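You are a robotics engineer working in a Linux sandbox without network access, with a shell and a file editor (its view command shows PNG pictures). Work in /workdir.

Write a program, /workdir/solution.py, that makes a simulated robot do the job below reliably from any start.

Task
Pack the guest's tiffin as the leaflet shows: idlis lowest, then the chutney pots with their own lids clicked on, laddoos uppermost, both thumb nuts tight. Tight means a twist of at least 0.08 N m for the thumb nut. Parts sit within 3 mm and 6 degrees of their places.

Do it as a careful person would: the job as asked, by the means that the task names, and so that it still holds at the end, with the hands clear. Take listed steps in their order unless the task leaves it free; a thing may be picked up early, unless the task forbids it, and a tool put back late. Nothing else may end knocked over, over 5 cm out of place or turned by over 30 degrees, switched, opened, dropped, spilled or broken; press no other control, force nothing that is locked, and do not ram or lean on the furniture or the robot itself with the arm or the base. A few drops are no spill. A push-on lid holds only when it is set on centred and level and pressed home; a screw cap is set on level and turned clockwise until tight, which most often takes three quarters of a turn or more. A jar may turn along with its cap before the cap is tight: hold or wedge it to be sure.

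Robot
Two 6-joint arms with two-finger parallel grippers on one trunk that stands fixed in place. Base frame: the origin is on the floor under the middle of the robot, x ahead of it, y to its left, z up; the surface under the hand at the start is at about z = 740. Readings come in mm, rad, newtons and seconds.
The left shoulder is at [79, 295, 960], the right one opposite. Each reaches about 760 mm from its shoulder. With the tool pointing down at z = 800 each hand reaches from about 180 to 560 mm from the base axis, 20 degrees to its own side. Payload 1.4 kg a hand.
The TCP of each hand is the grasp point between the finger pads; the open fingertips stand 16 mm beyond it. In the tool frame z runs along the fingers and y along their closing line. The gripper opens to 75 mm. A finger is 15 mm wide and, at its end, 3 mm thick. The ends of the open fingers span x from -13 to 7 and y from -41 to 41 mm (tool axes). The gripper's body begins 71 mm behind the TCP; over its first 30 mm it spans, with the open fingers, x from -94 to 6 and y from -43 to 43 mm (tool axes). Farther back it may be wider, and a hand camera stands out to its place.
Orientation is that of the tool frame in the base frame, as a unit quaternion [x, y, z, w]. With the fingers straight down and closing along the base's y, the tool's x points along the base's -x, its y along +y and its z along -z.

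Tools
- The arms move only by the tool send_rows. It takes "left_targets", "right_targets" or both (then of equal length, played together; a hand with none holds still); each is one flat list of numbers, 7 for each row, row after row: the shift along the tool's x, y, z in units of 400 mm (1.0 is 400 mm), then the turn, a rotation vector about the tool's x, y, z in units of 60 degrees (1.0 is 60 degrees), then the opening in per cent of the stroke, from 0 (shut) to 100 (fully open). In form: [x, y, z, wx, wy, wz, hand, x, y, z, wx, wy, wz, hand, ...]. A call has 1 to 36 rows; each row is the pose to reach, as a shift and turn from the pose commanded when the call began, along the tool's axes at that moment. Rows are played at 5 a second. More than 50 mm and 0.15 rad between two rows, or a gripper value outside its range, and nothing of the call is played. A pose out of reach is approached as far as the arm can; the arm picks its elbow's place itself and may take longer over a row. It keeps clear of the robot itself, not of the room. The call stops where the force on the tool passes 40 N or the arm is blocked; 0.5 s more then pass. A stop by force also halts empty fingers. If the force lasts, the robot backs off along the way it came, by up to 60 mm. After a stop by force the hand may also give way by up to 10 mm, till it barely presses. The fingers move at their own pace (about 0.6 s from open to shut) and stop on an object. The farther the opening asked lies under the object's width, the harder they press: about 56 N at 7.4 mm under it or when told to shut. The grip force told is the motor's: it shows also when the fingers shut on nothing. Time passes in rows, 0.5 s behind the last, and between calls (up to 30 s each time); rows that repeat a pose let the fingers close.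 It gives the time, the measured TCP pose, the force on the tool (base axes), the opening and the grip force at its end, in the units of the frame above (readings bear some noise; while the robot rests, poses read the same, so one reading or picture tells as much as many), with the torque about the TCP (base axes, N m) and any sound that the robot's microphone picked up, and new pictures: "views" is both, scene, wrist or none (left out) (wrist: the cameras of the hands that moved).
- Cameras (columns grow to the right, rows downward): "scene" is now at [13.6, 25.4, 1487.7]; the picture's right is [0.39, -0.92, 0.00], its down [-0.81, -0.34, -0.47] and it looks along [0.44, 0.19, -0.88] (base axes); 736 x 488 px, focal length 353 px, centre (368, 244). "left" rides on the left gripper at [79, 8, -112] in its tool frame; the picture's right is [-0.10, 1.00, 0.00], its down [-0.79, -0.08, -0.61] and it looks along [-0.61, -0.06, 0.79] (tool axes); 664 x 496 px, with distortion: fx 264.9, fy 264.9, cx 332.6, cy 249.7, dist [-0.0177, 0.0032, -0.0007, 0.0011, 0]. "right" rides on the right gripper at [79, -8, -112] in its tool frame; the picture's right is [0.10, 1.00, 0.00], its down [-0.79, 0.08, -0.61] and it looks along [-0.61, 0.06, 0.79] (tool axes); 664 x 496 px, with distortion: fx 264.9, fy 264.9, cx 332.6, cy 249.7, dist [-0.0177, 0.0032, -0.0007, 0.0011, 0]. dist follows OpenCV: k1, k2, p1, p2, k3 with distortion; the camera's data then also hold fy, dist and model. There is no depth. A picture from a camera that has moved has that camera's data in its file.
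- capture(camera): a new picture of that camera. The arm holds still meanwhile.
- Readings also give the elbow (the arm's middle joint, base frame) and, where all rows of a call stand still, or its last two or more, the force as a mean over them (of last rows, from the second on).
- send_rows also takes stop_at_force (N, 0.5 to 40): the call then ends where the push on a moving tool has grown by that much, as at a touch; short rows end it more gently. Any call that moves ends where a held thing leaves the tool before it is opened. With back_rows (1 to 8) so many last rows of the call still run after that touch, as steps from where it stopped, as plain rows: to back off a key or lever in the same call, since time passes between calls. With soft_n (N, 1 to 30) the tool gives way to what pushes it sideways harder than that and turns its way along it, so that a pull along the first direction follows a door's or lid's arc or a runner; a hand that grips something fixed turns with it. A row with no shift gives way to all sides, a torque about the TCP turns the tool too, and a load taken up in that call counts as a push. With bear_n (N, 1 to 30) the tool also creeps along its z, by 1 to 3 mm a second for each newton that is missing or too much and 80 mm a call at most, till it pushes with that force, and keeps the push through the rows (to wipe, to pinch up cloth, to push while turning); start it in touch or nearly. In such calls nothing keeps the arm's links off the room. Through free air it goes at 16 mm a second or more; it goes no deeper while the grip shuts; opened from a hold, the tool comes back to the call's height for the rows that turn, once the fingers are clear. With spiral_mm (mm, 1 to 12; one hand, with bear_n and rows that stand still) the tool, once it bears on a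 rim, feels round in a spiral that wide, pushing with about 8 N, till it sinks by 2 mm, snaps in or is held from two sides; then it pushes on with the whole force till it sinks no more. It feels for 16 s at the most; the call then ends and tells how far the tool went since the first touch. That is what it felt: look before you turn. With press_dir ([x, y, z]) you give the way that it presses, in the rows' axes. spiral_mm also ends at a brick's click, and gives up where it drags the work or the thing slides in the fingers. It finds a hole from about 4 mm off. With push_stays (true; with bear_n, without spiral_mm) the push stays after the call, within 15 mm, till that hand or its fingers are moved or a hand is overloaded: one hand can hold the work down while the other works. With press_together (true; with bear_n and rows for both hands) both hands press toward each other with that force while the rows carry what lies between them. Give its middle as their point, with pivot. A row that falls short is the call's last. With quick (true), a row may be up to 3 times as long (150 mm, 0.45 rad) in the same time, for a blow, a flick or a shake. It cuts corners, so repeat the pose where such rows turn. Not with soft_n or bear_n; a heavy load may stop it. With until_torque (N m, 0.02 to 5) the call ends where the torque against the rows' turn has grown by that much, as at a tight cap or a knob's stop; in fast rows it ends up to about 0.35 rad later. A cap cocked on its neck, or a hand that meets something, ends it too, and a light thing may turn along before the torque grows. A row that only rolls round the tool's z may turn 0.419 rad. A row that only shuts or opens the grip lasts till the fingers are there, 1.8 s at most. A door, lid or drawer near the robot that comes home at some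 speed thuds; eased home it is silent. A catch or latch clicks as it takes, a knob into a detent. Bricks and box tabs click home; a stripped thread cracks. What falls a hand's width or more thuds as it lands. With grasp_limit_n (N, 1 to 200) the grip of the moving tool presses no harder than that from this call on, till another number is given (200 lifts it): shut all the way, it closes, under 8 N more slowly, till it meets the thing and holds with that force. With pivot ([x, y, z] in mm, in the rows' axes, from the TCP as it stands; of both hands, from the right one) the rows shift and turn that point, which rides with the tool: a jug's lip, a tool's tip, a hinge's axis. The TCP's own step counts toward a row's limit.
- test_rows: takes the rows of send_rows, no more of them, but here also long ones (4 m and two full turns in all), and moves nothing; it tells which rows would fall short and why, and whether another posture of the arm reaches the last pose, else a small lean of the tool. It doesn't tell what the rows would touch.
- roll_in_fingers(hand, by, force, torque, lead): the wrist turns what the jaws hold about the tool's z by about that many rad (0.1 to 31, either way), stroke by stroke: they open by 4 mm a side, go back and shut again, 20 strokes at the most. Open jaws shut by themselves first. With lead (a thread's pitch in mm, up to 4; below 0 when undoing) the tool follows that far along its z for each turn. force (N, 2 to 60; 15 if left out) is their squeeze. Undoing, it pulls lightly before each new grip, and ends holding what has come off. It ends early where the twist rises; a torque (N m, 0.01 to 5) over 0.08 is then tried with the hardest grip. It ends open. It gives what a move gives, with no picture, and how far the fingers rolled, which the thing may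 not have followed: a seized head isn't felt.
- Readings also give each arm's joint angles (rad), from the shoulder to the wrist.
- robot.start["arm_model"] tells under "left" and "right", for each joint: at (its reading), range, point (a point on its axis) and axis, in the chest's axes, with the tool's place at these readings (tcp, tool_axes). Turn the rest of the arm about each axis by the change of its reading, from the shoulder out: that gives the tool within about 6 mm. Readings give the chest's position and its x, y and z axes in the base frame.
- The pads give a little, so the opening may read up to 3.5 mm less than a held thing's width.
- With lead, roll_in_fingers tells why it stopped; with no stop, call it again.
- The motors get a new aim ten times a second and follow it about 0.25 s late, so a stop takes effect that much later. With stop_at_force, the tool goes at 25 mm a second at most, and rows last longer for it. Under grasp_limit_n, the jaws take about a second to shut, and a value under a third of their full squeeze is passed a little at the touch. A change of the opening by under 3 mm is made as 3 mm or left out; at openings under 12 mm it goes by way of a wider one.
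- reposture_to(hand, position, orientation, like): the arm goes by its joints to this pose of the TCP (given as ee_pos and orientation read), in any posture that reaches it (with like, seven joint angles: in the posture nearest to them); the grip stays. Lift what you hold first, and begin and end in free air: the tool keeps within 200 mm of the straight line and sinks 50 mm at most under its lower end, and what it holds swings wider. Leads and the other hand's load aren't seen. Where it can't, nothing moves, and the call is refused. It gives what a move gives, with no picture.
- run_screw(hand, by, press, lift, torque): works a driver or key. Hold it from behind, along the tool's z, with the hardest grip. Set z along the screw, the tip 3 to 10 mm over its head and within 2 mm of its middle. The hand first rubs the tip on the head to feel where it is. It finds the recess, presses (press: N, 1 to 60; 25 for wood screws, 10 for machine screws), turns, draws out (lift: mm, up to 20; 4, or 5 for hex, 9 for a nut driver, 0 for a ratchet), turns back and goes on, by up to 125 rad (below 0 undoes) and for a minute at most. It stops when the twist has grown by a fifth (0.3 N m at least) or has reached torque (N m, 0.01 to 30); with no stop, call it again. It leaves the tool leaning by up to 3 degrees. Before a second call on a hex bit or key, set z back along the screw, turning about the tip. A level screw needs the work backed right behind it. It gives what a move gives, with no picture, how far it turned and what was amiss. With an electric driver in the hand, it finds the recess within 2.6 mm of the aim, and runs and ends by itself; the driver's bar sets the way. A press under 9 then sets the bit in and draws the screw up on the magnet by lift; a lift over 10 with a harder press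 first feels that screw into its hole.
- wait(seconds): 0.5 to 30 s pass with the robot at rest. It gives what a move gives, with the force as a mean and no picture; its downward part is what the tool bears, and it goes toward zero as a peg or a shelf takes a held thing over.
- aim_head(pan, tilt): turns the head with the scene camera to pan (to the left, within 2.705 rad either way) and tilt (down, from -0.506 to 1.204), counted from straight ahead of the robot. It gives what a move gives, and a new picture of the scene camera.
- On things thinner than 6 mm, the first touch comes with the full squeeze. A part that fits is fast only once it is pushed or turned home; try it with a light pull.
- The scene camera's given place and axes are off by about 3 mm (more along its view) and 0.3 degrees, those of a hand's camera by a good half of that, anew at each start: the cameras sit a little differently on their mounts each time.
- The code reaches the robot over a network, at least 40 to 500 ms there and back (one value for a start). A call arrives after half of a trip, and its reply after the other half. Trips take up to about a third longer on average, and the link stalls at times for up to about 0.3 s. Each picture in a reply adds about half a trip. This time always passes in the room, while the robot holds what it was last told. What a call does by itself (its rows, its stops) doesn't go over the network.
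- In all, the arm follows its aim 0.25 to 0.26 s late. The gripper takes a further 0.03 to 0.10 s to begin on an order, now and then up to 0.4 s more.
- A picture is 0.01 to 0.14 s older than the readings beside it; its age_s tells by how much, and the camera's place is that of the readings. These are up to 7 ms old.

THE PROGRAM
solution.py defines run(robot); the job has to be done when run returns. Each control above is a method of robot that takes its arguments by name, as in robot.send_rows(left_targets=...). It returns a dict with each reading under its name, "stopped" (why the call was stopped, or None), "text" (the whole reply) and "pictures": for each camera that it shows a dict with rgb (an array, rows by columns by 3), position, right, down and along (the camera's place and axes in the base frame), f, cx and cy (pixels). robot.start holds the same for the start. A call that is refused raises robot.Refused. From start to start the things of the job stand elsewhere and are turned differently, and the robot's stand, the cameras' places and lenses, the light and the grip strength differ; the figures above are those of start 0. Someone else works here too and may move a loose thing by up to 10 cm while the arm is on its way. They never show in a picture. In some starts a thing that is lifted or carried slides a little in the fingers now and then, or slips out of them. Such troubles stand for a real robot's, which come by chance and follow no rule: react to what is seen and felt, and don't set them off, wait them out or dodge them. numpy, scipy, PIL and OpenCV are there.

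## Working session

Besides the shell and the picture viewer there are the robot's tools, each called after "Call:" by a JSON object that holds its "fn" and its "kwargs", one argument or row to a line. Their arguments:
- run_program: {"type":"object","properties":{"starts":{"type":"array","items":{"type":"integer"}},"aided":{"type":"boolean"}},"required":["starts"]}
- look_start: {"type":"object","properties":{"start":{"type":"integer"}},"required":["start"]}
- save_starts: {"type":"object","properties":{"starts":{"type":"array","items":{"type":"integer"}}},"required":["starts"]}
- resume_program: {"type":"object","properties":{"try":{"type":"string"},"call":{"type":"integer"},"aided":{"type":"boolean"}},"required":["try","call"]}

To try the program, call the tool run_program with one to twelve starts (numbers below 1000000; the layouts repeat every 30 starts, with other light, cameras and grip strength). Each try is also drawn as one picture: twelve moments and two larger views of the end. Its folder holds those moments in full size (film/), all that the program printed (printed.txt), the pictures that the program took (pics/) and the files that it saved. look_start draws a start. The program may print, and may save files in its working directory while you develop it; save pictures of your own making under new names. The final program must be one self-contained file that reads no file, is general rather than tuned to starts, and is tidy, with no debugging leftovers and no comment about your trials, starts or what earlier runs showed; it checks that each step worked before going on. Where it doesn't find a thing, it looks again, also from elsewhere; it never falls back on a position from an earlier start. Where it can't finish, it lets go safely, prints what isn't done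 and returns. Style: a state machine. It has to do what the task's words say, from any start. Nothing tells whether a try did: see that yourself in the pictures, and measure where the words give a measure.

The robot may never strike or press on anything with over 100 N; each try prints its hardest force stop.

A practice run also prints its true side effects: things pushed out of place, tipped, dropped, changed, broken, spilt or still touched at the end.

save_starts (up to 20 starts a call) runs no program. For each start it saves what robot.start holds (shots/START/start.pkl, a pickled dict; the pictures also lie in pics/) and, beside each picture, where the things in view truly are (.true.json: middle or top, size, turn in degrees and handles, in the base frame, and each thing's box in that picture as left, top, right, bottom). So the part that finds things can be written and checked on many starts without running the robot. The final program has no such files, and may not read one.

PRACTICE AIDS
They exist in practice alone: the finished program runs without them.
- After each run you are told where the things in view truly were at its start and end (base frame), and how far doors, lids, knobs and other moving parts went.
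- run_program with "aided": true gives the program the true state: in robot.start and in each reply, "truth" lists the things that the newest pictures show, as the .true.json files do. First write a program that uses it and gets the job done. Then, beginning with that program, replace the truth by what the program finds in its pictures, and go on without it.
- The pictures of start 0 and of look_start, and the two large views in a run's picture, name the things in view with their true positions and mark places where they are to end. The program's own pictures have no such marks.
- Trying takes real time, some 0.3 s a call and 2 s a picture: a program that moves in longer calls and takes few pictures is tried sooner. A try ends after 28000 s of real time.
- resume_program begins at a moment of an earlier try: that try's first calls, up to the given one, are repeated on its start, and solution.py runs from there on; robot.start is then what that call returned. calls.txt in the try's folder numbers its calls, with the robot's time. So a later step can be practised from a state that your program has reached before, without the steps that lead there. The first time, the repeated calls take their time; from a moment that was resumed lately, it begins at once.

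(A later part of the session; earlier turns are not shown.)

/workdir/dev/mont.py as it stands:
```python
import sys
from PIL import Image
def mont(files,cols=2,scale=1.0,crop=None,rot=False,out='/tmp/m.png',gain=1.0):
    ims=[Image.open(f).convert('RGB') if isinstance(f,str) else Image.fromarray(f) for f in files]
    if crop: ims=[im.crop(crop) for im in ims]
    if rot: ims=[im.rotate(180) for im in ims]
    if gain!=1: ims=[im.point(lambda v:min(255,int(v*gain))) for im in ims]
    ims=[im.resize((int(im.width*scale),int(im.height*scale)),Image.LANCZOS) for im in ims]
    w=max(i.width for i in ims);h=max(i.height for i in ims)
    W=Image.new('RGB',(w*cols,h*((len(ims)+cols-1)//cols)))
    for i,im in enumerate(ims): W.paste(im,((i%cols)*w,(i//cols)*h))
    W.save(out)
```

```bash
cd /workdir && cat src/04_vision.py; cat dev/hooks.py dev/x6.py dev/mk.sh dev/sm.sh
```

```text
# ------------------------------------------------------------------ pictures

# For each colour: its hue (blueness + j greenness, relative to the table) and how far that may be off.
HUES = {"table": (0j, 0.06), "tray": (0.2 + 0.57j, 0.13), "steel": (0.29 - 0.03j, 0.11), "white": (0.14 - 0.02j, 0.07),
        "orange": (-1.02 + 0.13j, 0.1), "brass": (-0.6 + 0.17j, 0.09), "salmon": (-0.66 - 0.25j, 0.07),
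        "red": (-1.02 - 0.59j, 0.11), "olive": (-0.03 + 0.43j, 0.09), "green": (0.3 + 0.6j, 0.09)}
# The weights of red, green and blue that make its edges stand out, and that of an edge of any sort.
EDGES = {"dark": (-0.1, -0.1, -0.1, 0), "steel": (-1, 0, 1, 0.1), "white": (0, 0, 0, 0.3),
         "orange": (0.4, 0, -0.4, 0.1), "brass": (0.5, 0, -0.5, 0.1),
         "salmon": (0.6, -0.6, 0, 0.18), "red": (0.6, -0.6, 0, 0.18),
         "olive": (-0.35, 0.7, -0.35, 0.18), "green": (-0.35, 0.7, -0.35, 0.18)}


def sample(image, uv):
    """Bilinear values of an image at points of any array shape."""
    flat = np.asarray(uv, np.float32).reshape(-1, 2)
    padded = np.resize(flat, (-(-len(flat) // 512), 512, 2))
    values = cv2.remap(image, padded, None, cv2.INTER_LINEAR, borderMode=cv2.BORDER_REPLICATE)
    return values.reshape(-1, *image.shape[2:])[:len(flat)].reshape(uv.shape[:-1] + image.shape[2:])


def step_up(values, low, high):
    return np.clip((values - low) / (high - low), 0, 1)


class Picture:
    """One picture with its lens, its colours relative to the table's, and what the hand hides."""

    def __init__(self, data, white=None):
        self.rgb = np.asarray(data["rgb"], np.float32)
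        self.focal = np.array([data["f"], data.get("fy", data["f"])], float)
        self.middle = np.array([data["cx"], data["cy"]], float)
        self.lens = np.array(data.get("dist", np.zeros(5)), float)
        axes = Rotation.from_matrix(np.c_[data["right"], data["down"], data["along"]])
        self.given = pose(axes.as_matrix(), data["position"])
        self.size = np.array(self.rgb.shape[1::-1])
        self.hidden = np.zeros(self.rgb.shape[:2], np.uint8)
        self.white = self.table_colour() if white is None else white
        self.colours = cv2.GaussianBlur(self.rgb, (0, 0), 0.7) / self.white.astype(np.float32)
        self.light = self.colours.mean(axis=2)

    def project(self, points):
        """Pixels of points given in the camera's axes."""
        depth = np.maximum(points[..., 2], 0.3 * norm(points))
        x, y = points[..., 0] / depth, points[..., 1] / depth
        k1, k2, p1, p2, k3 = self.lens
        r2 = x * x + y * y
        gain = 1 + r2 * (k1 + r2 * (k2 + r2 * k3))
        bent = np.stack([x * gain + 2 * p1 * x * y + p2 * (r2 + 2 * x * x),
                         y * gain + 2 * p2 * x * y + p1 * (r2 + 2 * y * y)], axis=-1)
        return bent * self.focal + self.middle

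    def shows(self, uv):
        inside = np.all((uv > 3) & (uv < self.size - 4), axis=-1)
        return inside & (sample(self.hidden, uv) == 0)

    def hide(self, points, margin=4):
        """Marks the convex body around these points (camera axes) as hiding what is behind it."""
        hull = cv2.convexHull(np.round(self.project(points)).astype(np.int32))
        cv2.fillConvexPoly(self.hidden, hull, 255)
        cv2.polylines(self.hidden, [hull], True, 255, 2 * margin + 1)

    def hide_hand(self, tool, width):
        """Marks what the hand hides, given the tool's pose in the camera's axes."""
        for upper, lower in itertools.pairwise(FINGER[:, 0]):
            for side in (1, -1):
                slab = np.vstack([finger_section(upper, width), finger_section(lower, width)])
                self.hide(carry(tool, slab * [1, side, 1]), 2)
        self.hide(carry(tool, list(itertools.product(*HAND_BOXES[0].T))))

    def table_colour(self):
        """The commonest colour where the table must be, scaled so that the table's light is 100."""
        x, y = np.meshgrid(np.arange(300, 700, 8.0), np.arange(-450, 550, 8.0))
        uv = self.project(carry(inverse(self.given), np.c_[x.ravel(), y.ravel(), np.full(x.size, TABLE_Z)]))
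        seen = sample(cv2.GaussianBlur(self.rgb, (0, 0), 1.5), uv[self.shows(uv)])
        seen = seen[(seen.mean(axis=1) > 45) & (seen.max(axis=1) < 250)]
        hues = seen / seen.mean(axis=1, keepdims=True)
        hue, light = np.array([1.02, 1.03, 0.95]), 100.0
        for reach in (0.12, 0.08, 0.05, 0.04, 0.04):
            near = norm(hues - hue) < reach
            if near.sum() > 20:
                hue, light = np.median(hues[near], axis=0), np.median(seen[near].mean(axis=1))
        return hue * light / 100


def contrast(colour, inside, outside):
    """How well a part of this colour shows where its edge runs between these two."""
    *weights, plain = EDGES[colour]
    return np.maximum((inside - outside) @ np.array(weights, np.float32), plain * norm(inside - outside))


def likeness(colours, colour):
    """How far colours (relative to the table's) belong to a class, from 0 to 1."""
    r, g, b = np.moveaxis(colours, -1, 0)
    light = (r + g + b) / 3 + 3
    if colour == "dark":
        return step_up(light, 62, 48) * step_up(b - r, -6, 0)
    hue, (own, tolerance) = ((b - r) + 1j * (g - (r + b) / 2)) / light, HUES[colour]
    if abs(own) < 0.4:
        return step_up(np.abs(hue - own), 2 * tolerance, tolerance) * step_up(light, *((40, 60) if own else (8, 20)))
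    off = (hue - own) * abs(own) / own      # sheen pales a strong colour more than it shifts it
    return step_up(np.hypot(0.4 * off.real, off.imag), 2 * tolerance, tolerance) * step_up(light, 8, 20)


def silhouette(picture, skin, placed):
    """Points of a convex body's edge as seen (part axes), their pixels and the outward normals there."""
    uv = picture.project(carry(placed, skin))
    corners = cv2.convexHull(uv.astype(np.float32), returnPoints=False)[:, 0]
    corners = np.r_[corners, corners[0]]
    length = np.r_[0, np.cumsum(norm(np.diff(uv[corners], axis=0)))]
    stations = np.linspace(0, length[-1], 48, endpoint=False)
    points = np.stack([np.interp(stations, length, column) for column in skin[corners].T], axis=1)
    uv = picture.project(carry(placed, points))
    across = (np.roll(uv, -1, axis=0) - np.roll(uv, 1, axis=0))[:, ::-1] * [1, -1]
    across *= (np.sign(np.sum(across * (uv - uv.mean(axis=0)), axis=1)) / (norm(across) + 1e-9))[:, None]
    return points, uv, across


def contour(picture, kind, placed):
    """The same for any part: a flat one is known by the outline of its top face."""
    if kind.outline is None:
        return silhouette(picture, kind.skin, placed)
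    points, normals, along = np.hsplit(kind.outline, 3)
    uv, ahead, out = (picture.project(carry(placed, p)) for p in (points, points + 0.2 * along, points + 0.2 * normals))
    across = (ahead - uv)[:, ::-1] * [1, -1]
    across *= (np.sign(np.sum(across * (out - uv), axis=1)) / (norm(across) + 1e-9))[:, None]
    return points, uv, across


def find_edges(picture, colour, uv, normals, reach):
    """For each contour point, the offset along its normal at which the colour ends, and if it is clear."""
    offsets = np.arange(-reach - 1, reach + 1.1, 0.5)
    line = uv[:, None] + offsets[:, None] * normals[:, None]
    aside = normals[:, None, ::-1] * [1, -1]
    profile = sum(sample(picture.colours, line + k * aside) for k in (-1, 0, 1)) / 3
    drop = contrast(colour, profile[:, :-2], profile[:, 2:])
    offsets = offsets[1:-1]
    peaks = (drop[:, 1:-1] >= drop[:, :-2]) & (drop[:, 1:-1] >= drop[:, 2:])
    best = 1 + np.argmax(peaks * drop[:, 1:-1] * np.exp(-0.5 * (offsets[1:-1] / reach) ** 2), axis=1)
    rows = np.arange(len(uv))
    before, top, after = drop[rows, best - 1], drop[rows, best], drop[rows, best + 1]
    found = offsets[best] + 0.25 * np.clip((after - before) / (2 * top - before - after + 1e-6), -1, 1)
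    return found, peaks[rows, best - 1] & (top > 0.6 + 0.02 * sample(picture.light, uv))


@dataclass
class Sighting:
    """A part's pose in a camera's axes.  For a twist t away from it the misfit is root @ t - pull."""
    kind: Kind
    placed: np.ndarray
    root: np.ndarray
    pull: np.ndarray
    seen: float         # share of the contour that was in view
    support: float      # share of that which the picture bears out
    fill: float         # how well the colour inside suits
    scatter: float      # px


def in_view(picture, kind, placed, visible):
    """The part of a contour that a picture shows, and what share that is."""
    points, uv, normals = contour(picture, kind, placed)
    shown = picture.shows(uv) & picture.shows(uv + 3 * normals)
    if visible is not None:
        shown &= visible(carry(placed, points))
    return points[shown], uv[shown], normals[shown], shown.mean()


def seek(picture, contours, origin, slack, tries=300):
    """The twist about `origin`, of covariance `slack`, that lays contours best on the edges of their colours.

    Each contour is a colour, points in the camera's axes and their normals in the picture.
    """
    chance = np.random.default_rng(0)
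    firmness, middle, scatter = np.linalg.inv(slack), np.zeros(6), slack
    for count in (3 * tries, tries, tries, tries, tries):
        twists = np.vstack([middle, chance.multivariate_normal(middle, scatter, count, method="eigh")])
        turns = Rotation.from_rotvec(twists[:, :3]).as_matrix().transpose(0, 2, 1)
        drops = []
        for colour, points, normals in contours:
            uv = picture.project((points - origin) @ turns + origin + twists[:, None, 3:])
            span = np.clip(0.3 * norm(uv.std(axis=0)).mean(), 1.5, 5.0) * normals
            drop = contrast(colour, sample(picture.colours, uv - span), sample(picture.colours, uv + span))
            drops.append(np.clip(drop / (sample(picture.light, uv) + 20), -0.12, 0.12) * picture.shows(uv))
        score = np.hstack(drops).mean(axis=1) / 0.12 - 0.006 * np.sum(twists @ firmness * twists, axis=1)
        best = twists[np.argsort(-score)[:12]]
        middle, scatter = best[0], (best - best[0]).T @ (best - best[0]) / 12 + 0.1 * scatter
    return middle


def fit(picture, kind, guess, slack, visible=None):
    """Fits a part's contour to a picture, starting from its pose `guess` in the camera's axes.

    slack is the covariance of that guess as a twist; visible tells which points nothing hides.
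    """
    if guess[2, 3] < 40:
        return None
    points, uv, normals, seen = in_view(picture, kind, guess, visible)
    if len(points) < 12:
        return None
    some = slice(None, None, 1 + len(points) // 50)
    start = seek(picture, [(kind.colour, carry(guess, points[some]), normals[some])], guess[:3, 3], slack, 150)
    placed, firmness = nudged(guess, start), np.linalg.inv(slack)
    for window, tolerance in ((4, 3.0), (3, 2.0), (2, 1.4), (2, 1.2)):
        points, uv, normals, seen = in_view(picture, kind, placed, visible)
        if len(points) < 12:
            return None
        offsets, clear = find_edges(picture, kind.colour, uv, normals, window)
        at = carry(placed, points)
        slopes = np.stack([np.sum((picture.project(at + 0.1 * e) - uv) * normals, axis=1) / 0.1
                           for e in np.eye(3)], axis=1)
        turns = np.cross(at - placed[:3, 3], slopes)
        if kind.skin is not None:
            turns -= np.outer(turns @ placed[:3, 2], placed[:3, 2])
        J = np.c_[turns, slopes, np.ones(len(at))]
        prior = np.pad(firmness, (0, 1))
        prior[6, 6] = 1 / 0.3 ** 2
        back = np.r_[twist_between(placed, guess), 0]
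        step = np.zeros(7)
        for limit in (2 * tolerance, 1.4 * tolerance, tolerance):
            weights = clear * np.clip(1 - ((offsets - J @ step) / limit) ** 2, 0, 1) ** 2 / 0.5 ** 2
            step = np.linalg.solve(J.T @ (J * weights[:, None]) + prior, J.T @ (weights * offsets) + prior @ back)
        placed = nudged(placed, step[:6])
    misfit = offsets - J[:, :6] @ step[:6] - np.clip(step[6], -0.5, 0.5)
    good = clear & (np.abs(misfit) < 0.9)
    if good.sum() < 10:
        return None
    # Errors that all points share (blur, a slightly wrong model) bound what a contour can tell.
    shared = np.c_[0.3 * J[:, 6], 0.15 * normals, 0.5 * DEG * J[:, :3], 0.15 * J[:, 3:6]]
    root_weights = np.sqrt(weights)[:, None]
    A, B = np.c_[J[:, :6], offsets - J[:, :6] @ step[:6]] * root_weights, shared * root_weights
    normal = A.T @ A - A.T @ B @ np.linalg.solve(B.T @ B + np.eye(B.shape[1]), B.T @ A)
    values, vectors = np.linalg.eigh(normal[:6, :6])
    keep = values > 1e-3
    root = (vectors[:, keep] * np.sqrt(values[keep])).T
    pull = vectors[:, keep].T @ normal[:6, 6] / np.sqrt(values[keep])
    fill = likeness(sample(picture.colours, uv - 2 * normals), kind.colour).mean()
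    return Sighting(kind, placed, root, pull, seen, good.mean(), fill, np.sqrt(np.mean(misfit[good] ** 2)))


# The table's plan, in square cells.
CELL = 2.5
PLAN = np.dstack(np.meshgrid(np.arange(140, 860, CELL), np.arange(-600, 820, CELL), indexing="ij"))


def cells(xy):
    """Column and row in the plan."""
    return (xy - PLAN[0, 0])[..., ::-1] / CELL


def plan_view(picture, lens, z):
    """The picture's colours laid out on a level plane, and where that is in view."""
    uv = picture.project(carry(inverse(lens), np.dstack([PLAN, np.full(PLAN.shape[:2], z)])))
    return sample(picture.colours, uv), picture.shows(uv)


def square(size):
    return np.ones((2 * int(size / CELL / 2) + 1,) * 2, np.uint8)


def footprint(kind, placed, xy, margin=0.0):
    """Which of these places a part covers, seen from above."""
    return np.any([norm(xy - carry(placed, [x, 0, 0])[:2]) < radius + margin for x, _, radius, *_ in kind.drums], axis=0)


@functools.cache
def stencil(kind, yaw):
    """Weighs the inside of a part's edge against its surroundings."""
    span = CELL * np.arange(-int(kind.radius / CELL) - 7, int(kind.radius / CELL) + 8)
    xy, placed = np.dstack(np.meshgrid(span, span, indexing="ij")), pose(rot_z(yaw), np.zeros(3))
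    inner, outer = (footprint(kind, placed, xy, high) & ~footprint(kind, placed, xy, low)
                    for low, high in ((-12, -1.5), (4, 11)))
    return (inner / inner.sum() - outer / outer.sum()).astype(np.float32)


def candidates(picture, lens, kind, floor):
    """Poses on a level at which a picture looks like a kind of part, best first."""
    colours, shown = plan_view(picture, lens, floor + kind.face)
    like = np.where(shown, likeness(colours, kind.colour), 0.25).astype(np.float32)
    yaws = np.arange(0, 180, 10) * DEG if kind.skin is None else [0.0]
    scores = np.array([cv2.filter2D(like, -1, stencil(kind, yaw)) for yaw in yaws])
    best = scores.max(axis=0) * shown
    for _ in range(kind.count + 5):
        at = np.unravel_index(np.argmax(best), best.shape)
        if best[at] < 0.35:
            return
        yield pose(rot_z(yaws[np.argmax(scores[:, at[0], at[1]])]), [*PLAN[at], floor])
        cv2.circle(best, (int(at[1]), int(at[0])), int((15 + kind.radius) / CELL), 0, -1)


def ring_around(picture, kind, placed):
    _, uv, normals = silhouette(picture, kind.skin if kind.outline is None else kind.outline[:, :3], placed)
    return uv + (2 + 5 * picture.focal[0] / placed[2, 3]) * normals


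def floor_under(picture, sighting):
    """The height of what a sighted part lies on."""
    around = sample(picture.colours, ring_around(picture, sighting.kind, sighting.placed))
    return TRAY_Z if likeness(around, "tray").mean() > (0.2 if sighting.kind.food else 0.7) else TABLE_Z


def lies_free(picture, kind, placed):
    """How far a part at this pose has table or tray all round it, from 0 to 1."""
    ring = ring_around(picture, kind, placed)
    around = sample(picture.colours, ring)
    ground = np.max([likeness(around, "table"), likeness(around, "tray"), 0.7 * likeness(around, "dark")], axis=0)
    return np.where(picture.shows(ring), ground * (1 - likeness(around, kind.colour)), 0.6).mean()


def merit(picture, sighting):
    """How sure it is, from 0 to 1, that a sighting shows a loose part of its kind."""
    kind, placed = sighting.kind, sighting.placed
    sure = sighting.support * step_up(sighting.fill, 0.1, 0.6) * step_up(lies_free(picture, kind, placed), 0.35, 0.7)
    if kind in (FRAME, LID):
        points = np.vstack([arc(0, kind.face + 2, radius, spacing=radius / 2)[:, :3] for radius in (4, 40)])
        middle, rest = np.split(sample(picture.light, picture.project(carry(placed, points))), 2)
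        knob = step_up(np.median(middle) / (np.median(rest) + 1), 0.9, 0.7)
        sure *= min(1.0, 1.15 * knob) if kind is LID else 1 - knob
    return sure * step_up(sighting.seen, 0.45, 0.8)
# ---- dev hooks: overlays on each look, truth comparisons, saved states
DEV=dict(robot=None,job=None,tag=''); T0=time.time()
LAYOUTS={0: [457, 213], 1: [508, 150], 2: [467, 232], 3: [435, 156], 4: [458, 129], 5: [468, 86], 6: [480, 104], 7: [468, 173], 8: [478, 124], 9: [564, 114], 10: [527, 169], 11: [475, 99], 12: [475, 140], 13: [398, 170], 14: [460, 140], 15: [444, 85], 16: [415, 172], 17: [524, 80], 18: [377, 207], 19: [460, 124], 20: [474, 154], 21: [491, 67], 22: [487, 2], 23: [552, 132], 24: [375, 240], 25: [425, 240], 26: [503, 164], 27: [505, 156], 28: [534, -5], 29: [488, 124]}
def layout(robot):
    f=[t for t in robot.start.get('truth',[]) if t['name']=='tiffin frame']
    return min(LAYOUTS,key=lambda s:norm(np.array(LAYOUTS[s])-f[0]['centre'][:2])) if f else None
def skip(job,*kinds):
    job.steps[:]=[s for s in job.steps if s.kind not in kinds]
_follow=World.follow
LOOKS={}
def follow(self,picture,camera,*a,**k):
    import io
    room,self.room=self.room,None; b=io.BytesIO(); _P(b).dump((self,camera,picture.white,DEV.get('width'))); self.room=room; open('raw/%04d.look'%DEV['robot'].n,'wb').write(b.getvalue())
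    f=_follow(self,picture,camera,*a,**k); DEV['last']=(picture,camera,f); return f
World.follow=follow
def cmp(th):
    c=carry(th.pose(),[0,0,th.kind.height/2]); T=[t for t in DEV['robot'].truth if NAMES.get(t['name']) is th.kind]
    if not T: return ''
    t=min(T,key=lambda t:norm(c-t['centre']))
    return '' if norm(c-t['centre'])>30 else ' | truth %s yaw %d tilt %d z %s'%(np.array(t['centre']),t['yaw'],t['tilt'],t['foot_top_z'])
_look=Arm.look
def look(self,*a,**k):
    before=self.load.local if self.load else None; DEV['width']=self.width
    f=_look(self,*a,**k); p,cam,_=DEV['last']; n=self.robot.n
    overlay(p,cam,self.world.things,'o_%04d_%s.jpg'%(n,DEV['tag']),f)
    job=DEV['job']; th=self.load or (job.move.thing if job.move else None); o=''
    if th:
        o=' %s %s %s'%(th.kind.name,'%.2f/%.2f'%(f[th].support,f[th].seen) if th in f else 'UNSEEN',show(th.pose()))+cmp(th)
        if self.load: t=twist_between(before,th.local); o+=' inhand '+str(np.r_[t[:3]/DEG,t[3:]].round(1))
    d=[t.kind.name for t in self.world.things if t.doubted and t.loose]
    print('  #%d look %d%s'%(n,len(f),o),*(['doubted',d] if d else []))
    return f
Arm.look=look
_settle=Arm.settle
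def settle(self,goal,marks,*a,**k):
    m=self.miss(goal,marks); n=self.robot.n; r=_settle(self,goal,marks,*a,**k); print('    settle %.1f -> %.1f (%d)'%(m,r,self.robot.n-n)); return r
Arm.settle=settle
_sf=Arm.set_fingers
def set_fingers(self,opening,*a,**k):
    r=_sf(self,opening,*a,**k); print('    #%d fingers %.1f -> %.1f  F %.1f'%(self.robot.n,opening,self.width,r[self.side+'_grip_force'])); return r
Arm.set_fingers=set_fingers
_errors=Step.errors
def errors(self):
    print('   RESULT',self.kind.name,show(self.thing.local),'off',twist_between(self.place,self.thing.local)[3:].round(1)); return _errors(self)
Step.errors=errors
def dev_run(robot,job,state,stop=lambda job,name:False):
    DEV.update(robot=robot,job=job)
    try:
        while state is not None:
            name=state.__name__; st=job.step; k=job.steps.index(st) if st else 99; DEV['tag']='%d%s'%(k,name); t0=time.process_time()
            if name in ('choose',): save_state(robot,job,DEV['tag'])
            if stop(job,name): break
            print('#%d == %s step %d %s'%(robot.n,name,k,st and st.kind.name))
            state=job.attempt(state)
            if name=='choose' and job.move and state in (job.fetch,job.drag): m=job.move; print('   plan',m.arm.side,m.thing.kind.name,show(m.thing.pose()),'pitch %.0f'%(pitch_of(m.grasp)/DEG),'to',show(m.spot if m.spot is not None else job.step.target()),'%.1fs'%(time.process_time()-t0))
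    except Exception:
        print(traceback.format_exc())
    finally:
        robot.save(); print('END clock',robot.log[-1][2].get('clock'),'cpu %.0f'%time.process_time(),'real %.0f'%(time.time()-T0))
def resume(robot,path):
    robot=Logged(robot); job=load_state(robot,path)
    return robot,job
def run(robot):
    robot=Logged(robot); job=Job(robot); dev_run(robot,job,job.survey)
MAXREC=2
def run(robot):
    robot=Logged(robot); job=Job(robot); count=[0]
    def stop(job,name):
        count[0]+=name=='recover'
        return count[0]>MAXREC or (name=='search' and job.step.setbacks>2)
    dev_run(robot,job,job.survey,stop)
#!/bin/bash
# mk.sh extra...: solution.py = src modules + harness + hooks + extra
cd /workdir; cat src/*.py dev/harness.py dev/hooks.py "$@" > solution.py; python3 -m py_compile solution.py
#!/bin/bash
# compact summary of runs
for r in "$@"; do echo "--- $r"; grep -E "==|Setback|RESULT|STOP|plan|END|Error|heard|Not done|out of reach" /workdir/runs/$r/out.txt | awk '
/== choose/{next} /== (fetch|put_in|check|set_aside)/{n=$1; next}
/   plan/{ $1=""; sub(/ yaw.*pitch/," p"); sub(/ to .*/,""); gsub(/\.[0-9]* /," "); printf "\n%s%s", n, $0; next}
/RESULT/{ sub(/.*tilt/,"t"); printf " -> %s", $0; next}
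{printf "\n   %s", $0}' | sed 's/  */ /g'; echo; done
```

```bash
cd /workdir && ls runs | grep 026; bash dev/sm.sh 026_start49 026_start40 026_start53 | cut -c1-220; cat dev/harness.py | head -120
```

```text
026_start30
026_start31
026_start33
026_start37
026_start40
026_start44
026_start49
026_start50
026_start52
026_start53
026_start56
026_start59
--- 026_start49

 #0 == survey step 0 frame
 left frame [460 123 739.7] p 0
#43 left tin [420 345 739.9] p 16 -> t 0.4 off [-0.2 0.6 0. ]
#77 left tin [253 522 739.8] p 16 -> t 0.3 off [1. 0.4 0.2]
#123 left tin [248 329 740.3] p 16 -> t 0.4 off [-0.5 -0.2 0.2]
#167 left lid [458 554 740 ] p 0 -> t 0.4 off [-0.6 -0.5 2.1]
 Setback: neither hand can take the handle
 #210 == recover step 5 handle
 Setback: neither hand can take the handle
 #213 == recover step 5 handle
 Setback: neither hand can take the handle
 #215 == recover step 5 handle
 Setback: neither hand can take the handle
 END clock 504.2 cpu 51 real 978
--- 026_start40

 #0 == survey step 0 frame
 left green pot [336 -38 740 ] p 0
#35 right red pot [ 357 -105 740.2] p 0
#58 left frame [527 171 739.7] p 8
#89 left tin [402 610 739.8] p 16
 Setback: the tin does not go onto the rods
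 #196 == recover step 1 tin
#198 left tin [497 358 739.6] p 16 -> t 0.2 off [-0.2 -0. -0.4]
#264 right idli [ 578 -166 743.7] p 0 -> t 0.2 off [-0.2 -4.7 5.3]
 Setback: the idli does not sit right
 #307 == recover step 2 idli
#303 right idli [336 -83 754 ] p 0 -> t 0.5 off [-1.1 -0.9 4.1]
 Setback: the idli does not sit right
 #344 == recover step 2 idli
#340 right idli [332 -84 752.6] p 0 -> t 0.2 off [-0.1 -0.6 2.4]
#382 left idli [577 -6 743.7] p 32
#402 left idli [577 -86 743.7] p 45
 Setback: the idli is not to be seen
 END clock 775.8 cpu 98 real 1534
--- 026_start53

 #0 == survey step 0 frame
 left green pot [386 -22 740 ] p 0
#36 left handle [300 129 740.1] p 0
#55 left frame [553 133 739.7] p 16
#85 left tin [323 297 740.5] p 16 -> t 0.3 off [-0.5 0.3 -0.1]
#127 right idli [ 558 -282 744.1] p 0 -> t 0.4 off [-2.1 -1. 2.4]
#157 left idli [ 559 -121 744.1] p 45
#173 left idli [308 418 740 ] p 0 -> t 0.9 off [ 1. -1.2 0.6]
#219 right idli [ 558 -202 743.9] p 0 -> t 0.9 off [0.2 2.3 2.8]
#254 left tin [419 538 739.8] p 16 -> t 0.0 off [ 0.2 -0.1 0.2]
#297 left tin [528 326 739.5] p 16 -> t 0.4 off [-0.1 0.9 0.6]
#331 right laddoo [ 482 -233 743.9] p 0 -> t 0.3 off [-0.2 0.4 0.7]
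#361 right laddoo [ 482 -103 743.9] p 8 -> t 0.0 off [-1.6 0.3 0.1]
#387 right laddoo [ 482 -168 743.9] p 0 -> t 0.4 off [-0.6 -0.2 0.2]
#417 right laddoo [ 481 -298 743.8] p 32
 #441 STOP stopped in row 6 (right hand): the held thing left the tool; the commanded pose is now the measured one
 Setback: something is in the way of the laddoo
 #441 == recover step 10 laddoo
#434 right laddoo [316 22 830.2] p 24 -> t 0.2 off [0.7 0.6 0.9]
 END clock 1130.2 cpu 126 real 2179
# ---- dev harness: logging, overlays, saved states
import pickle, copyreg, glob, os, time, traceback
np.set_printoptions(precision=2, suppress=True, linewidth=170)
NAMES={'tiffin frame':FRAME,'tiffin tin':TIN,'tiffin lid':LID,'tiffin handle':HANDLE,'small idli':IDLI,'laddoo':LADDOO,'thumb nut':NUT,'green chutney pot':POTS[0],'red chutney pot':POTS[1],'green pot lid':CAPS[0],'red pot lid':CAPS[1]}
os.makedirs('raw',exist_ok=True)
def keep(rgb,name): cv2.imwrite(name,np.asarray(rgb)); return name
class Logged:
    def __init__(self, robot):
        self._r=robot; self.start=robot.start; self.Refused=robot.Refused; self.log=[('start',{},robot.start)]; self.n=0; self.truth=robot.start.get('truth',[])
    def __getattr__(self, name):
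        f=getattr(self._r,name)
        def call(**kw):
            self.n+=1
            r=f(**kw); self.log.append((name,kw,dict(r,pictures={k:dict(p,rgb=keep(p['rgb'],'raw/%04d_%s.png'%(self.n,k))) for k,p in r.get('pictures',{}).items()})))
            if r.get('pictures') and 'truth' in r: self.truth=r['truth']
            if r.get('stopped'): print('   #%d STOP'%self.n,r['stopped'])
            for line in r['text'].split('\n'):
                if 'sound' in line or 'heard' in line or 'out of reach' in line: print('   #%d'%self.n,line)
            return r
        return call
    def save(self):
        for n,k,r in self.log:
            for p in r.get('pictures',{}).values():
                if isinstance(p['rgb'],np.ndarray): p['rgb']=cv2.imencode('.png',p['rgb'])[1].tobytes()
        pickle.dump(self.log,open('log.pkl','wb'))
def overlay(p,cam,things,name,found={},scale=2):
    im=cv2.resize(np.clip(p.rgb*130/np.percentile(p.rgb,70),0,255).astype(np.uint8),None,fx=scale,fy=scale,interpolation=cv2.INTER_CUBIC)
    for t in things:
        Z=t.seen_from(cam)[0]
        if Z[2,3]<40: continue
        P,uv,n=contour(p,t.kind,Z); uv=uv[p.shows(uv)]
        if t.kind is FRAME: uv=np.vstack([uv,p.project(carry(Z,both_ends(arc(ROD_X,ROD_TOP,2.2,spacing=1.5))[:,:3]))])
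        for a in uv: cv2.circle(im,tuple(((a+.5)*scale*16).astype(int)-8),10,(255,255,0) if t in found else (255,0,0),-1,cv2.LINE_AA,4)
    cv2.imwrite(name,im[:,:,::-1],[cv2.IMWRITE_JPEG_QUALITY,90])
def show(T):
    return '%s yaw %.1f tilt %.1f'%(np.round(T[:3,3],1),yaw_of(T)/DEG,tilt_of(T)/DEG)
class _P(pickle.Pickler):
    def persistent_id(self,o):
        if isinstance(o,Kind): return ('kind',o.name)
        if isinstance(o,Logged): return ('robot',)
        if isinstance(o,type) and globals().get(o.__name__) is o and o.__module__==World.__module__: return ('class',o.__name__)
def save_state(robot,state,tag):
    with open('state_%04d_%s.pkl'%(robot.n,tag),'wb') as f: _P(f).dump(state)
def load_state(robot,path):
    class U(pickle.Unpickler):
        def persistent_load(self,k):
            return robot if k[0]=='robot' else globals()[k[1]] if k[0]=='class' else {q.name:q for q in KINDS}[k[1]]
    robot.n=int(os.path.basename(path).split('_')[1])
    return U(open(path,'rb')).load()

import builtins
_out=open('out.txt','w',buffering=1)
def print(*a,**k): builtins.print(*a,**k,file=_out)
```

```bash
cd /workdir && cat dev/st.py dev/relook.py dev/mo.py dev/x4.py dev/x7.py dev/ba5.py dev/ba2.py
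```

```text
import sys,time,io,pickle,glob; sys.path.insert(0,'/workdir/dev')
from relook import *
def state(run,call): return U(open(glob.glob(f'/workdir/runs/{run}/state_{call:04d}*')[0],'rb')).load()
def show(T): return '%s yaw %.0f tilt %.0f'%(np.round(T[:3,3],1),yaw_of(T)/DEG,tilt_of(T)/DEG)
import sys,time,io,pickle; sys.path.insert(0,'/workdir/dev')
from load import *; import load as LD; sol=LD.load(); from sol import *
NAMES={'tiffin frame':FRAME,'tiffin tin':TIN,'tiffin lid':LID,'tiffin handle':HANDLE,'small idli':IDLI,'laddoo':LADDOO,'thumb nut':NUT,'green chutney pot':POTS[0],'red chutney pot':POTS[1]}
class U(pickle.Unpickler):
    def persistent_load(self,k): return None if k[0]=='robot' else getattr(sol,k[1]) if k[0]=='class' else {q.name:q for q in KINDS}[k[1]]
class Run:
    def __init__(self,run):
        self.run=run; self.L=log(run); self.first=0
        try: self.first=int(open(f'/workdir/runs/{run}/first.txt').read())
        except OSError: pass
    def get(self,n):
        w,cam,white,width=U(open(f'/workdir/runs/{self.run}/raw/{n:04d}.look','rb')).load(); r=self.L[n-self.first][2]; (side,d),=r['pictures'].items()
        p=Picture(d,white)
        if side!='scene': p.hide_hand(inverse(cam.local),r[side+'_width'])
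        return w,cam,p,r
def overlay(p,cam,things,found={},scale=2):
    im=cv2.resize(np.clip(p.rgb*130/np.percentile(p.rgb,70),0,255).astype(np.uint8),None,fx=scale,fy=scale,interpolation=cv2.INTER_CUBIC)
    for t in things:
        Z=t.seen_from(cam)[0]
        if Z[2,3]<40: continue
        P,uv,n=contour(p,t.kind,Z); uv=uv[p.shows(uv)]
        for a in uv: cv2.circle(im,tuple(((a+.5)*scale*16).astype(int)-8),10,(255,255,0) if t in found else (255,0,0),-1,cv2.LINE_AA,4)
    return im
import sys,glob; sys.path.insert(0,'/workdir/dev')
from mont import mont
run=sys.argv[1]; fs=[glob.glob(f'/workdir/runs/{run}/o_{int(n):04d}*.jpg')[0] for n in sys.argv[2:] if n.isdigit()]
kw=dict(cols=2,scale=0.65,crop=(0,0,1328,720))
for a in sys.argv[2:]:
    if '=' in a: k,v=a.split('='); kw[k]=eval(v)
mont(fs,**kw)
def find_state(robot):
    clock=robot.start['clock']; tcp=np.array(robot.start['left_ee_pos']); best=[]
    for run,call in RESUME:
        r=pickle.load(open(f'/workdir/runs/{run}/log.pkl','rb'))
        try: first=int(open(f'/workdir/runs/{run}/first.txt').read())
        except OSError: first=0
        r=r[call-first][2]; best.append((abs(r['clock']-clock)/3+norm(tcp-r['left_ee_pos'])+norm(np.array(robot.start['right_ee_pos'])-r['right_ee_pos']),run,call))
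    _,run,call=min(best); open('first.txt','w').write(str(call))
    return resume(robot,glob.glob(f'/workdir/runs/{run}/state_{call:04d}*')[0])
RESUME=[('021_start7',25),('021_start0',25)]
def run(robot):
    robot,job=find_state(robot); DEV.update(robot=robot,job=job)
    try:
        for arm in job.arms:
            job.use(arm); sw=(-25 if arm.side=='left' else 25)*DEG
            def at(r): return pose(tool_axes(sw,10*DEG),arm.chain.base*[1,1,0]+r*heading(sw)+1000*UP)
            rs=np.arange(300,600,0.5); b=arm.chain.solve(np.array([at(r) for r in rs]))[:,2]-0.24
            def P(bend): return at(rs[np.nanargmin(abs(b-bend))])
            arm.go(P(1.3)); arm.look()
            def visit(bend,rows,pics):
                s=arm.command; arm.play([blend(s,P(bend),(k+1)/rows) for k in range(rows)],views='wrist')
                for k in range(pics): arm.play([arm.command],views='wrist')
                print(robot.n,arm.side,bend)
            visit(1.3,2,1)
            for bend in (1.1,0.9,0.75,0.6,0.5,0.4,0.3,0.2): visit(bend,3,2)
            visit(0.9,3,4); visit(0.3,3,4); visit(0.9,20,2); visit(0.3,20,2); visit(0.6,3,3); visit(1.3,3,3)
    except Exception: print(traceback.format_exc())
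    robot.save()
MAXREC=3
def run(robot):
    robot=Logged(robot); job=Job(robot); count=[0]; L=layout(robot)
    mode='late' if L in (20,14,19,22,0,7) else 'food' if L in (1,10,23,26) else 'pots'
    print('layout',L,mode)
    if mode=='late': skip(job,IDLI,LADDOO,*POTS,*CAPS)
    if mode=='food': skip(job,*POTS,*CAPS)
    if mode=='pots': skip(job,IDLI,LADDOO)
    def stop(job,name):
        count[0]+=name=='recover'
        if job.step and name=='choose' and job.step.kind is {'food':LID,'pots':HANDLE}.get(mode): return True
        return count[0]>MAXREC or (name=='search' and job.step.setbacks>2) or robot.n>750
    dev_run(robot,job,job.survey,stop)
import sys,glob,re,os; sys.path.insert(0,'/workdir/dev')
from relook import *
np.set_printoptions(precision=2,suppress=True,linewidth=170)
D=pickle.load(open('/tmp/held.pkl','rb')); runs={}; C=[]
def model(ro,zo,ri,zi,re,rh,ze,rx=ROD_X):
    o=[arc(rx,ze,re,-110*DEG,110*DEG),arc(rx,ze,rh,inward=True)]
    if ro>1: o.append(arc(0,zo,ro,13*DEG,167*DEG,4.0))
    if ri>1: o.append(arc(0,zi,ri,0,np.pi,spacing=4,inward=True))
    return replace(TIN,outline=both_ends(*o))
for run,n,k,lens,est,off,t in D:
    if k!='tin': continue
    if run not in runs: runs={run:Run(run)}
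    w,cam,p,r=runs[run].get(n); th=[x for x in w.things if x.held][0]; p.rgb=None
    c=np.r_[t['centre'][:2]+off,np.mean(t['foot_top_z'])]
    T=est.copy(); T[:3,:3]=rot_z(wrap(t['yaw']*DEG-yaw_of(est),np.pi))@est[:3,:3]; T[:3,3]=c-T[:3,2]*23
    s,sy=np.sign(carry(inverse(T),lens[:3,3])[:2]); th.jolt(0.5); placed,slack=w.slack(cam,th); vis=w.uncovered(cam,th); w.belief.P=None
    C.append((p,placed,slack,vis,lens,T,s,sy,t['tilt']))
def ev(v):
    E=[]; kind=model(*v)
    for p,placed,slack,vis,lens,T,s,sy,tl in C:
        f=fit(p,kind,placed,slack,vis); H=np.array([[s*ROD_X,0,36],[-s*ROD_X,0,36]])
        if f is None: E.append([3,3,3,3,0,0]); continue
        F=lens@f.placed; e=(carry(F,H)-carry(T,H))@T[:3,:3]*[s,sy,1]
        E.append([e[:,0].mean(),e[0,1],e[1,1],e[:,2].mean(),f.support,tilt_of(F)/DEG-tl])
    e=np.array(E); print(np.array(v),'mean',e.mean(axis=0),'sd',e.std(axis=0)[:4],'max',np.abs(e).max(axis=0)[:4],flush=True); return e
for v in eval(sys.argv[1]): ev(v)
import sys,glob,re,os; sys.path.insert(0,'/workdir/dev')
from relook import *
np.set_printoptions(precision=2,suppress=True,linewidth=170)
# collect the held looks of flat parts once
D=[]
for d in sorted(glob.glob('runs/026_*')):
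    run=d.split('/')[1]; R=Run(run); cnt={}
    for l in open(d+'/out.txt'):
        if '==' in l: cnt={}
        m=re.match(r'\s+#(\d+) look \d+ (tin|lid|handle|thumb nut) \S+ \[(.*?)\] .*inhand',l)
        if not m or float(m[3].split()[2])<860: continue
        cnt[m[2]]=cnt.get(m[2],0)+1
        if cnt[m[2]]>3: continue
        n=int(m[1]); w,cam,p,r=R.get(n); f=w.follow(p,cam); th=[t for t in w.things if t.held][0]
        off=[]
        for o in w.things:
            T=[t for t in r['truth'] if NAMES.get(t['name']) is o.kind]
            if T and o in f and o.loose:
                c=carry(o.pose(),[0,0,o.kind.height/2]); t=min(T,key=lambda t:norm(c-t['centre']))
                if norm(c-t['centre'])<8 and norm(c[:2]-th.pose()[:2,3])<300: off.append(c[:2]-t['centre'][:2])
        T=[t for t in r['truth'] if NAMES.get(t['name']) is th.kind]
        if not T or len(off)<3: continue
        t=min(T,key=lambda t:norm(th.pose()[:3,3]-t['centre']))
        if norm(th.pose()[:2,3]-t['centre'][:2])<10: D.append((run,n,th.kind.name,cam.pose(),th.pose(),np.mean(off,axis=0),t))
pickle.dump(D,open('/tmp/held.pkl','wb')); print(len(D),{k[2]:k[6]['size'] for k in D})
```

```bash
cd /workdir && export OMP_NUM_THREADS=1; ls -la /tmp/held.pkl; time python3 dev/ba5.py "[(52.3,45.9,0,0,9.4,4.1,37.5),(0,0,49.8,45.9,9.4,4.1,37.5),(0,0,49.2,46.3,9.6,4.25,37.5,64.4),(0,0,49.0,46.3,9.6,4.25,37.5,64.5),(0,0,49.4,46.0,9.7,4.4,37.5,64.5),(52.8,45.9,49.2,46.3,9.6,4.25,37.5,64.4),(53,45.5,49.4,46,9.6,4.25,37.5,64.4)]"
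```

```text
-rw-r--r-- 1 agent agent 72086 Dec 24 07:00 /tmp/held.pkl
[52.3 45.9  0.   0.   9.4  4.1 37.5] mean [1.2  0.23 1.56 1.71 0.89 0.16] sd [0.78 0.89 1.11 0.76] max [3.   3.   4.98 3.11]
[ 0.   0.  49.8 45.9  9.4  4.1 37.5] mean [2.04 0.85 2.88 2.33 0.87 0.61] sd [0.71 1.02 1.96 0.54] max [3.54 3.87 5.27 3.89]
[ 0.    0.   49.2  46.3   9.6   4.25 37.5  64.4 ] mean [0.19 0.04 0.27 0.39 0.93 0.41] sd [0.5  0.72 0.61 0.66] max [1.38 1.78 1.99 1.98]
[ 0.    0.   49.   46.3   9.6   4.25 37.5  64.5 ] mean [-0.   -0.09 -0.31  0.08  0.92  0.41] sd [0.6  0.79 0.72 0.85] max [2.26 2.2  2.72 3.18]
[ 0.   0.  49.4 46.   9.7  4.4 37.5 64.5] mean [-0.15  0.08  0.15  0.39  0.89  0.56] sd [0.67 0.75 0.85 1.05] max [2.45 2.44 3.67 2.8 ]
[52.8  45.9  49.2  46.3   9.6   4.25 37.5  64.4 ] mean [ 0.05 -0.07  0.46  0.33  0.83  0.4 ] sd [0.56 0.86 0.61 0.61] max [1.87 2.38 1.87 1.59]
[53.   45.5  49.4  46.    9.6   4.25 37.5  64.4 ] mean [0.24 0.07 0.95 0.82 0.82 0.35] sd [0.64 0.74 0.8  0.65] max [2.16 1.69 2.56 2.72]
real	0m27.949s
user	0m26.907s
sys	0m0.589s
```

```bash
cd /workdir && sed -n '/#402 == /,$p' runs/026_start40/out.txt | cut -c1-230 | head -30; echo; sed -n '/#417 == /,/#470/p' runs/026_start53/out.txt | cut -c1-230 | head -60
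```

```text
#402 == set_aside step 3 idli
  #404 look 9 idli 0.89/0.75 [446.2 284.  801.2] yaw -65.3 tilt 0.5 | truth [447. 282. 813.] yaw -155 tilt 0 z [803.0, 823.0] inhand [ 0.7 -0.5 -0.  -0.5 -0.1  0.9]
  #406 look 5 idli 1.00/0.75 [446.2 283.7 754.2] yaw -64.9 tilt 0.6 | truth [447. 282. 766.] yaw -155 tilt 1 z [755.0, 776.0] inhand [-0.7  0.3  0.  -0.1  0.2  0.5] doubted ['green pot lid']
    settle 1.2 -> 1.2 (0)
    #409 fingers 52.0 -> 51.7  F 0.1
  #411 look 6 idli UNSEEN [443.2 284.5 740. ] yaw -64.8 tilt 0.0 | truth [445. 282. 750.] yaw -155 tilt 0 z [740.0, 760.0] doubted ['idli']
#411 == choose step 3 idli
   plan left idli [577.5 -86.4 743.7] yaw -1.9 tilt 0.2 pitch 45 to [475. 375. 740.] yaw 0.0 tilt 0.0 7.7s
#411 == fetch step 3 idli
    #412 fingers 52.0 -> 51.7  F 0.1
  #414 look 5 idli 0.98/1.00 [577.5 -86.4 743.7] yaw -2.0 tilt 0.2 | truth [577. -89. 754.] yaw -90 tilt 0 z [744.0, 764.0] doubted ['idli']
  #416 look 4 idli UNSEEN [577.5 -86.4 743.7] yaw -2.1 tilt 0.2 | truth [577. -89. 754.] yaw -90 tilt 0 z [744.0, 764.0] doubted ['idli', 'idli']
Setback: the idli is not to be seen
END clock 775.8 cpu 98 real 1534

#417 == check step 9 laddoo
  #418 look 9 laddoo 0.75/1.00 [326.6  -8.5 828.9] yaw 89.8 tilt 0.4 | truth [327. -10. 844.] yaw 113 tilt 0 z [829.0, 860.0]
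  #421 look 8 laddoo 0.79/1.00 [327.2  -8.8 829.7] yaw 89.7 tilt 0.4 | truth [327. -10. 844.] yaw 113 tilt 0 z [829.0, 860.0]
   RESULT laddoo [-19.3 -19.    3.8] yaw 0.0 tilt 0.4 off [-0.6 -0.2  0.2]
#421 == choose step 10 laddoo
   plan right laddoo [ 481.9 -298.8  743.8] yaw -0.8 tilt 0.3 pitch 32 to [327.1  29.3 829.4] yaw 89.7 tilt 0.1 2.0s
#421 == fetch step 10 laddoo
    #422 fingers 44.0 -> 44.3  F 0.1
  #425 look 2 laddoo 0.94/1.00 [ 481.9 -298.8  743.8] yaw -0.4 tilt 0.3 | truth [ 481. -299.  759.] yaw -90 tilt 0 z [744.0, 775.0]
  #427 look 2 laddoo 0.98/1.00 [ 481.9 -298.8  743.8] yaw -0.4 tilt 0.3 | truth [ 481. -299.  759.] yaw -90 tilt 0 z [744.0, 775.0]
    settle 2.4 -> 0.8 (1)
    settle 1.4 -> 0.4 (1)
    #431 fingers 0.0 -> 31.6  F 2.0
  #434 look 2 laddoo 0.97/0.62 [ 481.7 -297.9  756.8] yaw -0.3 tilt 1.1 | truth [ 482. -299.  772.] yaw -91 tilt 0 z [757.0, 788.0] inhand [-0.3 -1.   0.   0.1  0.  -0.3]
#434 == put_in step 10 laddoo
  #436 look 8 laddoo 0.97/0.62 [329.3  27.6 921. ] yaw 94.1 tilt 0.5 | truth [330.  28. 935.] yaw 4 tilt 2 z [919.0, 951.0] inhand [ 0.3 -0.7  0.   0.2 -0.1 -0.5]
  #438 look 5 laddoo 1.00/0.62 [326.8  27.4 878.8] yaw 94.6 tilt 1.1 | truth [328.  28. 893.] yaw 4 tilt 1 z [877.0, 909.0] inhand [ 0.1 -0.5  0.  -0.2  0.   0.1]
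    settle 2.5 -> 0.4 (1)
  #440 look 5 laddoo 1.00/0.62 [324.9  27.8 876. ] yaw 94.7 tilt 0.9 | truth [326.  28. 890.] yaw 4 tilt 2 z [874.0, 907.0] inhand [ 0.2 -0.5  0.  -0.3 -0.   0.2]
   #441 STOP stopped in row 6 (right hand): the held thing left the tool; the commanded pose is now the measured one
Setback: something is in the way of the laddoo
#441 == recover step 10 laddoo
    #442 fingers 21.4 -> 21.7  F 0.0
  #444 look 6 laddoo 0.91/0.73 [316.6  22.7 830.2] yaw 89.6 tilt 0.1 | truth [318.  23. 844.] yaw -2 tilt 0 z [829.0, 860.0]
#444 == choose step 10 laddoo
   plan right laddoo [316.6  22.7 830.2] yaw 89.6 tilt 0.1 pitch 24 to [326.4  28.9 829.4] yaw 89.6 tilt 0.1 2.7s
#444 == fetch step 10 laddoo
    #445 fingers 36.0 -> 35.6  F 0.0
  #447 look 4 laddoo UNSEEN [316.7  22.7 830.1] yaw 89.7 tilt 0.1 | truth [318.  23. 844.] yaw -2 tilt 0 z [829.0, 860.0]
  #449 look 4 laddoo UNSEEN [316.8  22.8 830.1] yaw 89.8 tilt 0.1 | truth [318.  23. 844.] yaw -2 tilt 0 z [829.0, 860.0]
    settle 1.6 -> 1.6 (0)
    settle 0.7 -> 0.7 (0)
    #451 fingers 0.0 -> 31.9  F 2.0
  #454 look 5 laddoo UNSEEN [315.1  20.8 840.1] yaw 89.7 tilt 0.2 | truth [315.  20. 854.] yaw -1 tilt 1 z [839.0, 870.0] inhand [-0. -0. -0.  0.  0.  0.]
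#455 == put_in step 10 laddoo
  #457 look 8 laddoo 0.97/0.62 [325.6  26.5 918.9] yaw -4.8 tilt 0.5 | truth [327.  27. 933.] yaw -96 tilt 1 z [917.0, 948.0] inhand [-0.1 -1.5 -0.   0.9 -0.1 -0.2]
  #459 look 7 laddoo 1.00/0.62 [321.6  28.2 876. ] yaw -5.1 tilt 0.6 | truth [323.  28. 890.] yaw -96 tilt 1 z [874.0, 906.0] inhand [ 0.1 -0.5 -0.  -0.  -0.1 -0.1]
    settle 3.2 -> 0.4 (3)
  #463 look 7 laddoo 0.97/0.60 [324.3  26.9 876.3] yaw -5.4 tilt 0.4 | truth [325.  28. 890.] yaw -96 tilt 2 z [874.0, 906.0] inhand [ 0.1 -0.  -0.   0.1 -0.  -0.1]
  #465 look 4 laddoo UNSEEN [326.2  28.2 838.7] yaw -5.5 tilt 0.1 | truth [327.  29. 853.] yaw -96 tilt 2 z [837.0, 869.0] inhand [ 0. -0. -0.  0.  0. -0.]
    settle 1.7 -> 0.7 (3)
    #471 fingers 36.0 -> 35.6  F 0.0
#472 == check step 10 laddoo
  #473 look 6 laddoo UNSEEN [326.4  28.8 831.4] yaw 89.5 tilt 0.1 | truth [327.  30. 844.] yaw -96 tilt 0 z [829.0, 860.0]
  #476 look 7 laddoo 0.88/1.00 [326.4  30.1 830.2] yaw 89.5 tilt 0.3 | truth [327.  30. 844.] yaw -96 tilt 0 z [829.0, 860.0]
   RESULT laddoo [ 19.4 -18.2   4.5] yaw -0.1 tilt 0.2 off [0.7 0.6 0.9]
END clock 1130.2 cpu 126 real 2179
```

```bash
cd /workdir && python3 dev/mo.py 026_start40 406 411 414 416 "crop=(0,0,1328,992)" scale=0.55 cols=2
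```

```text
(no output)
```

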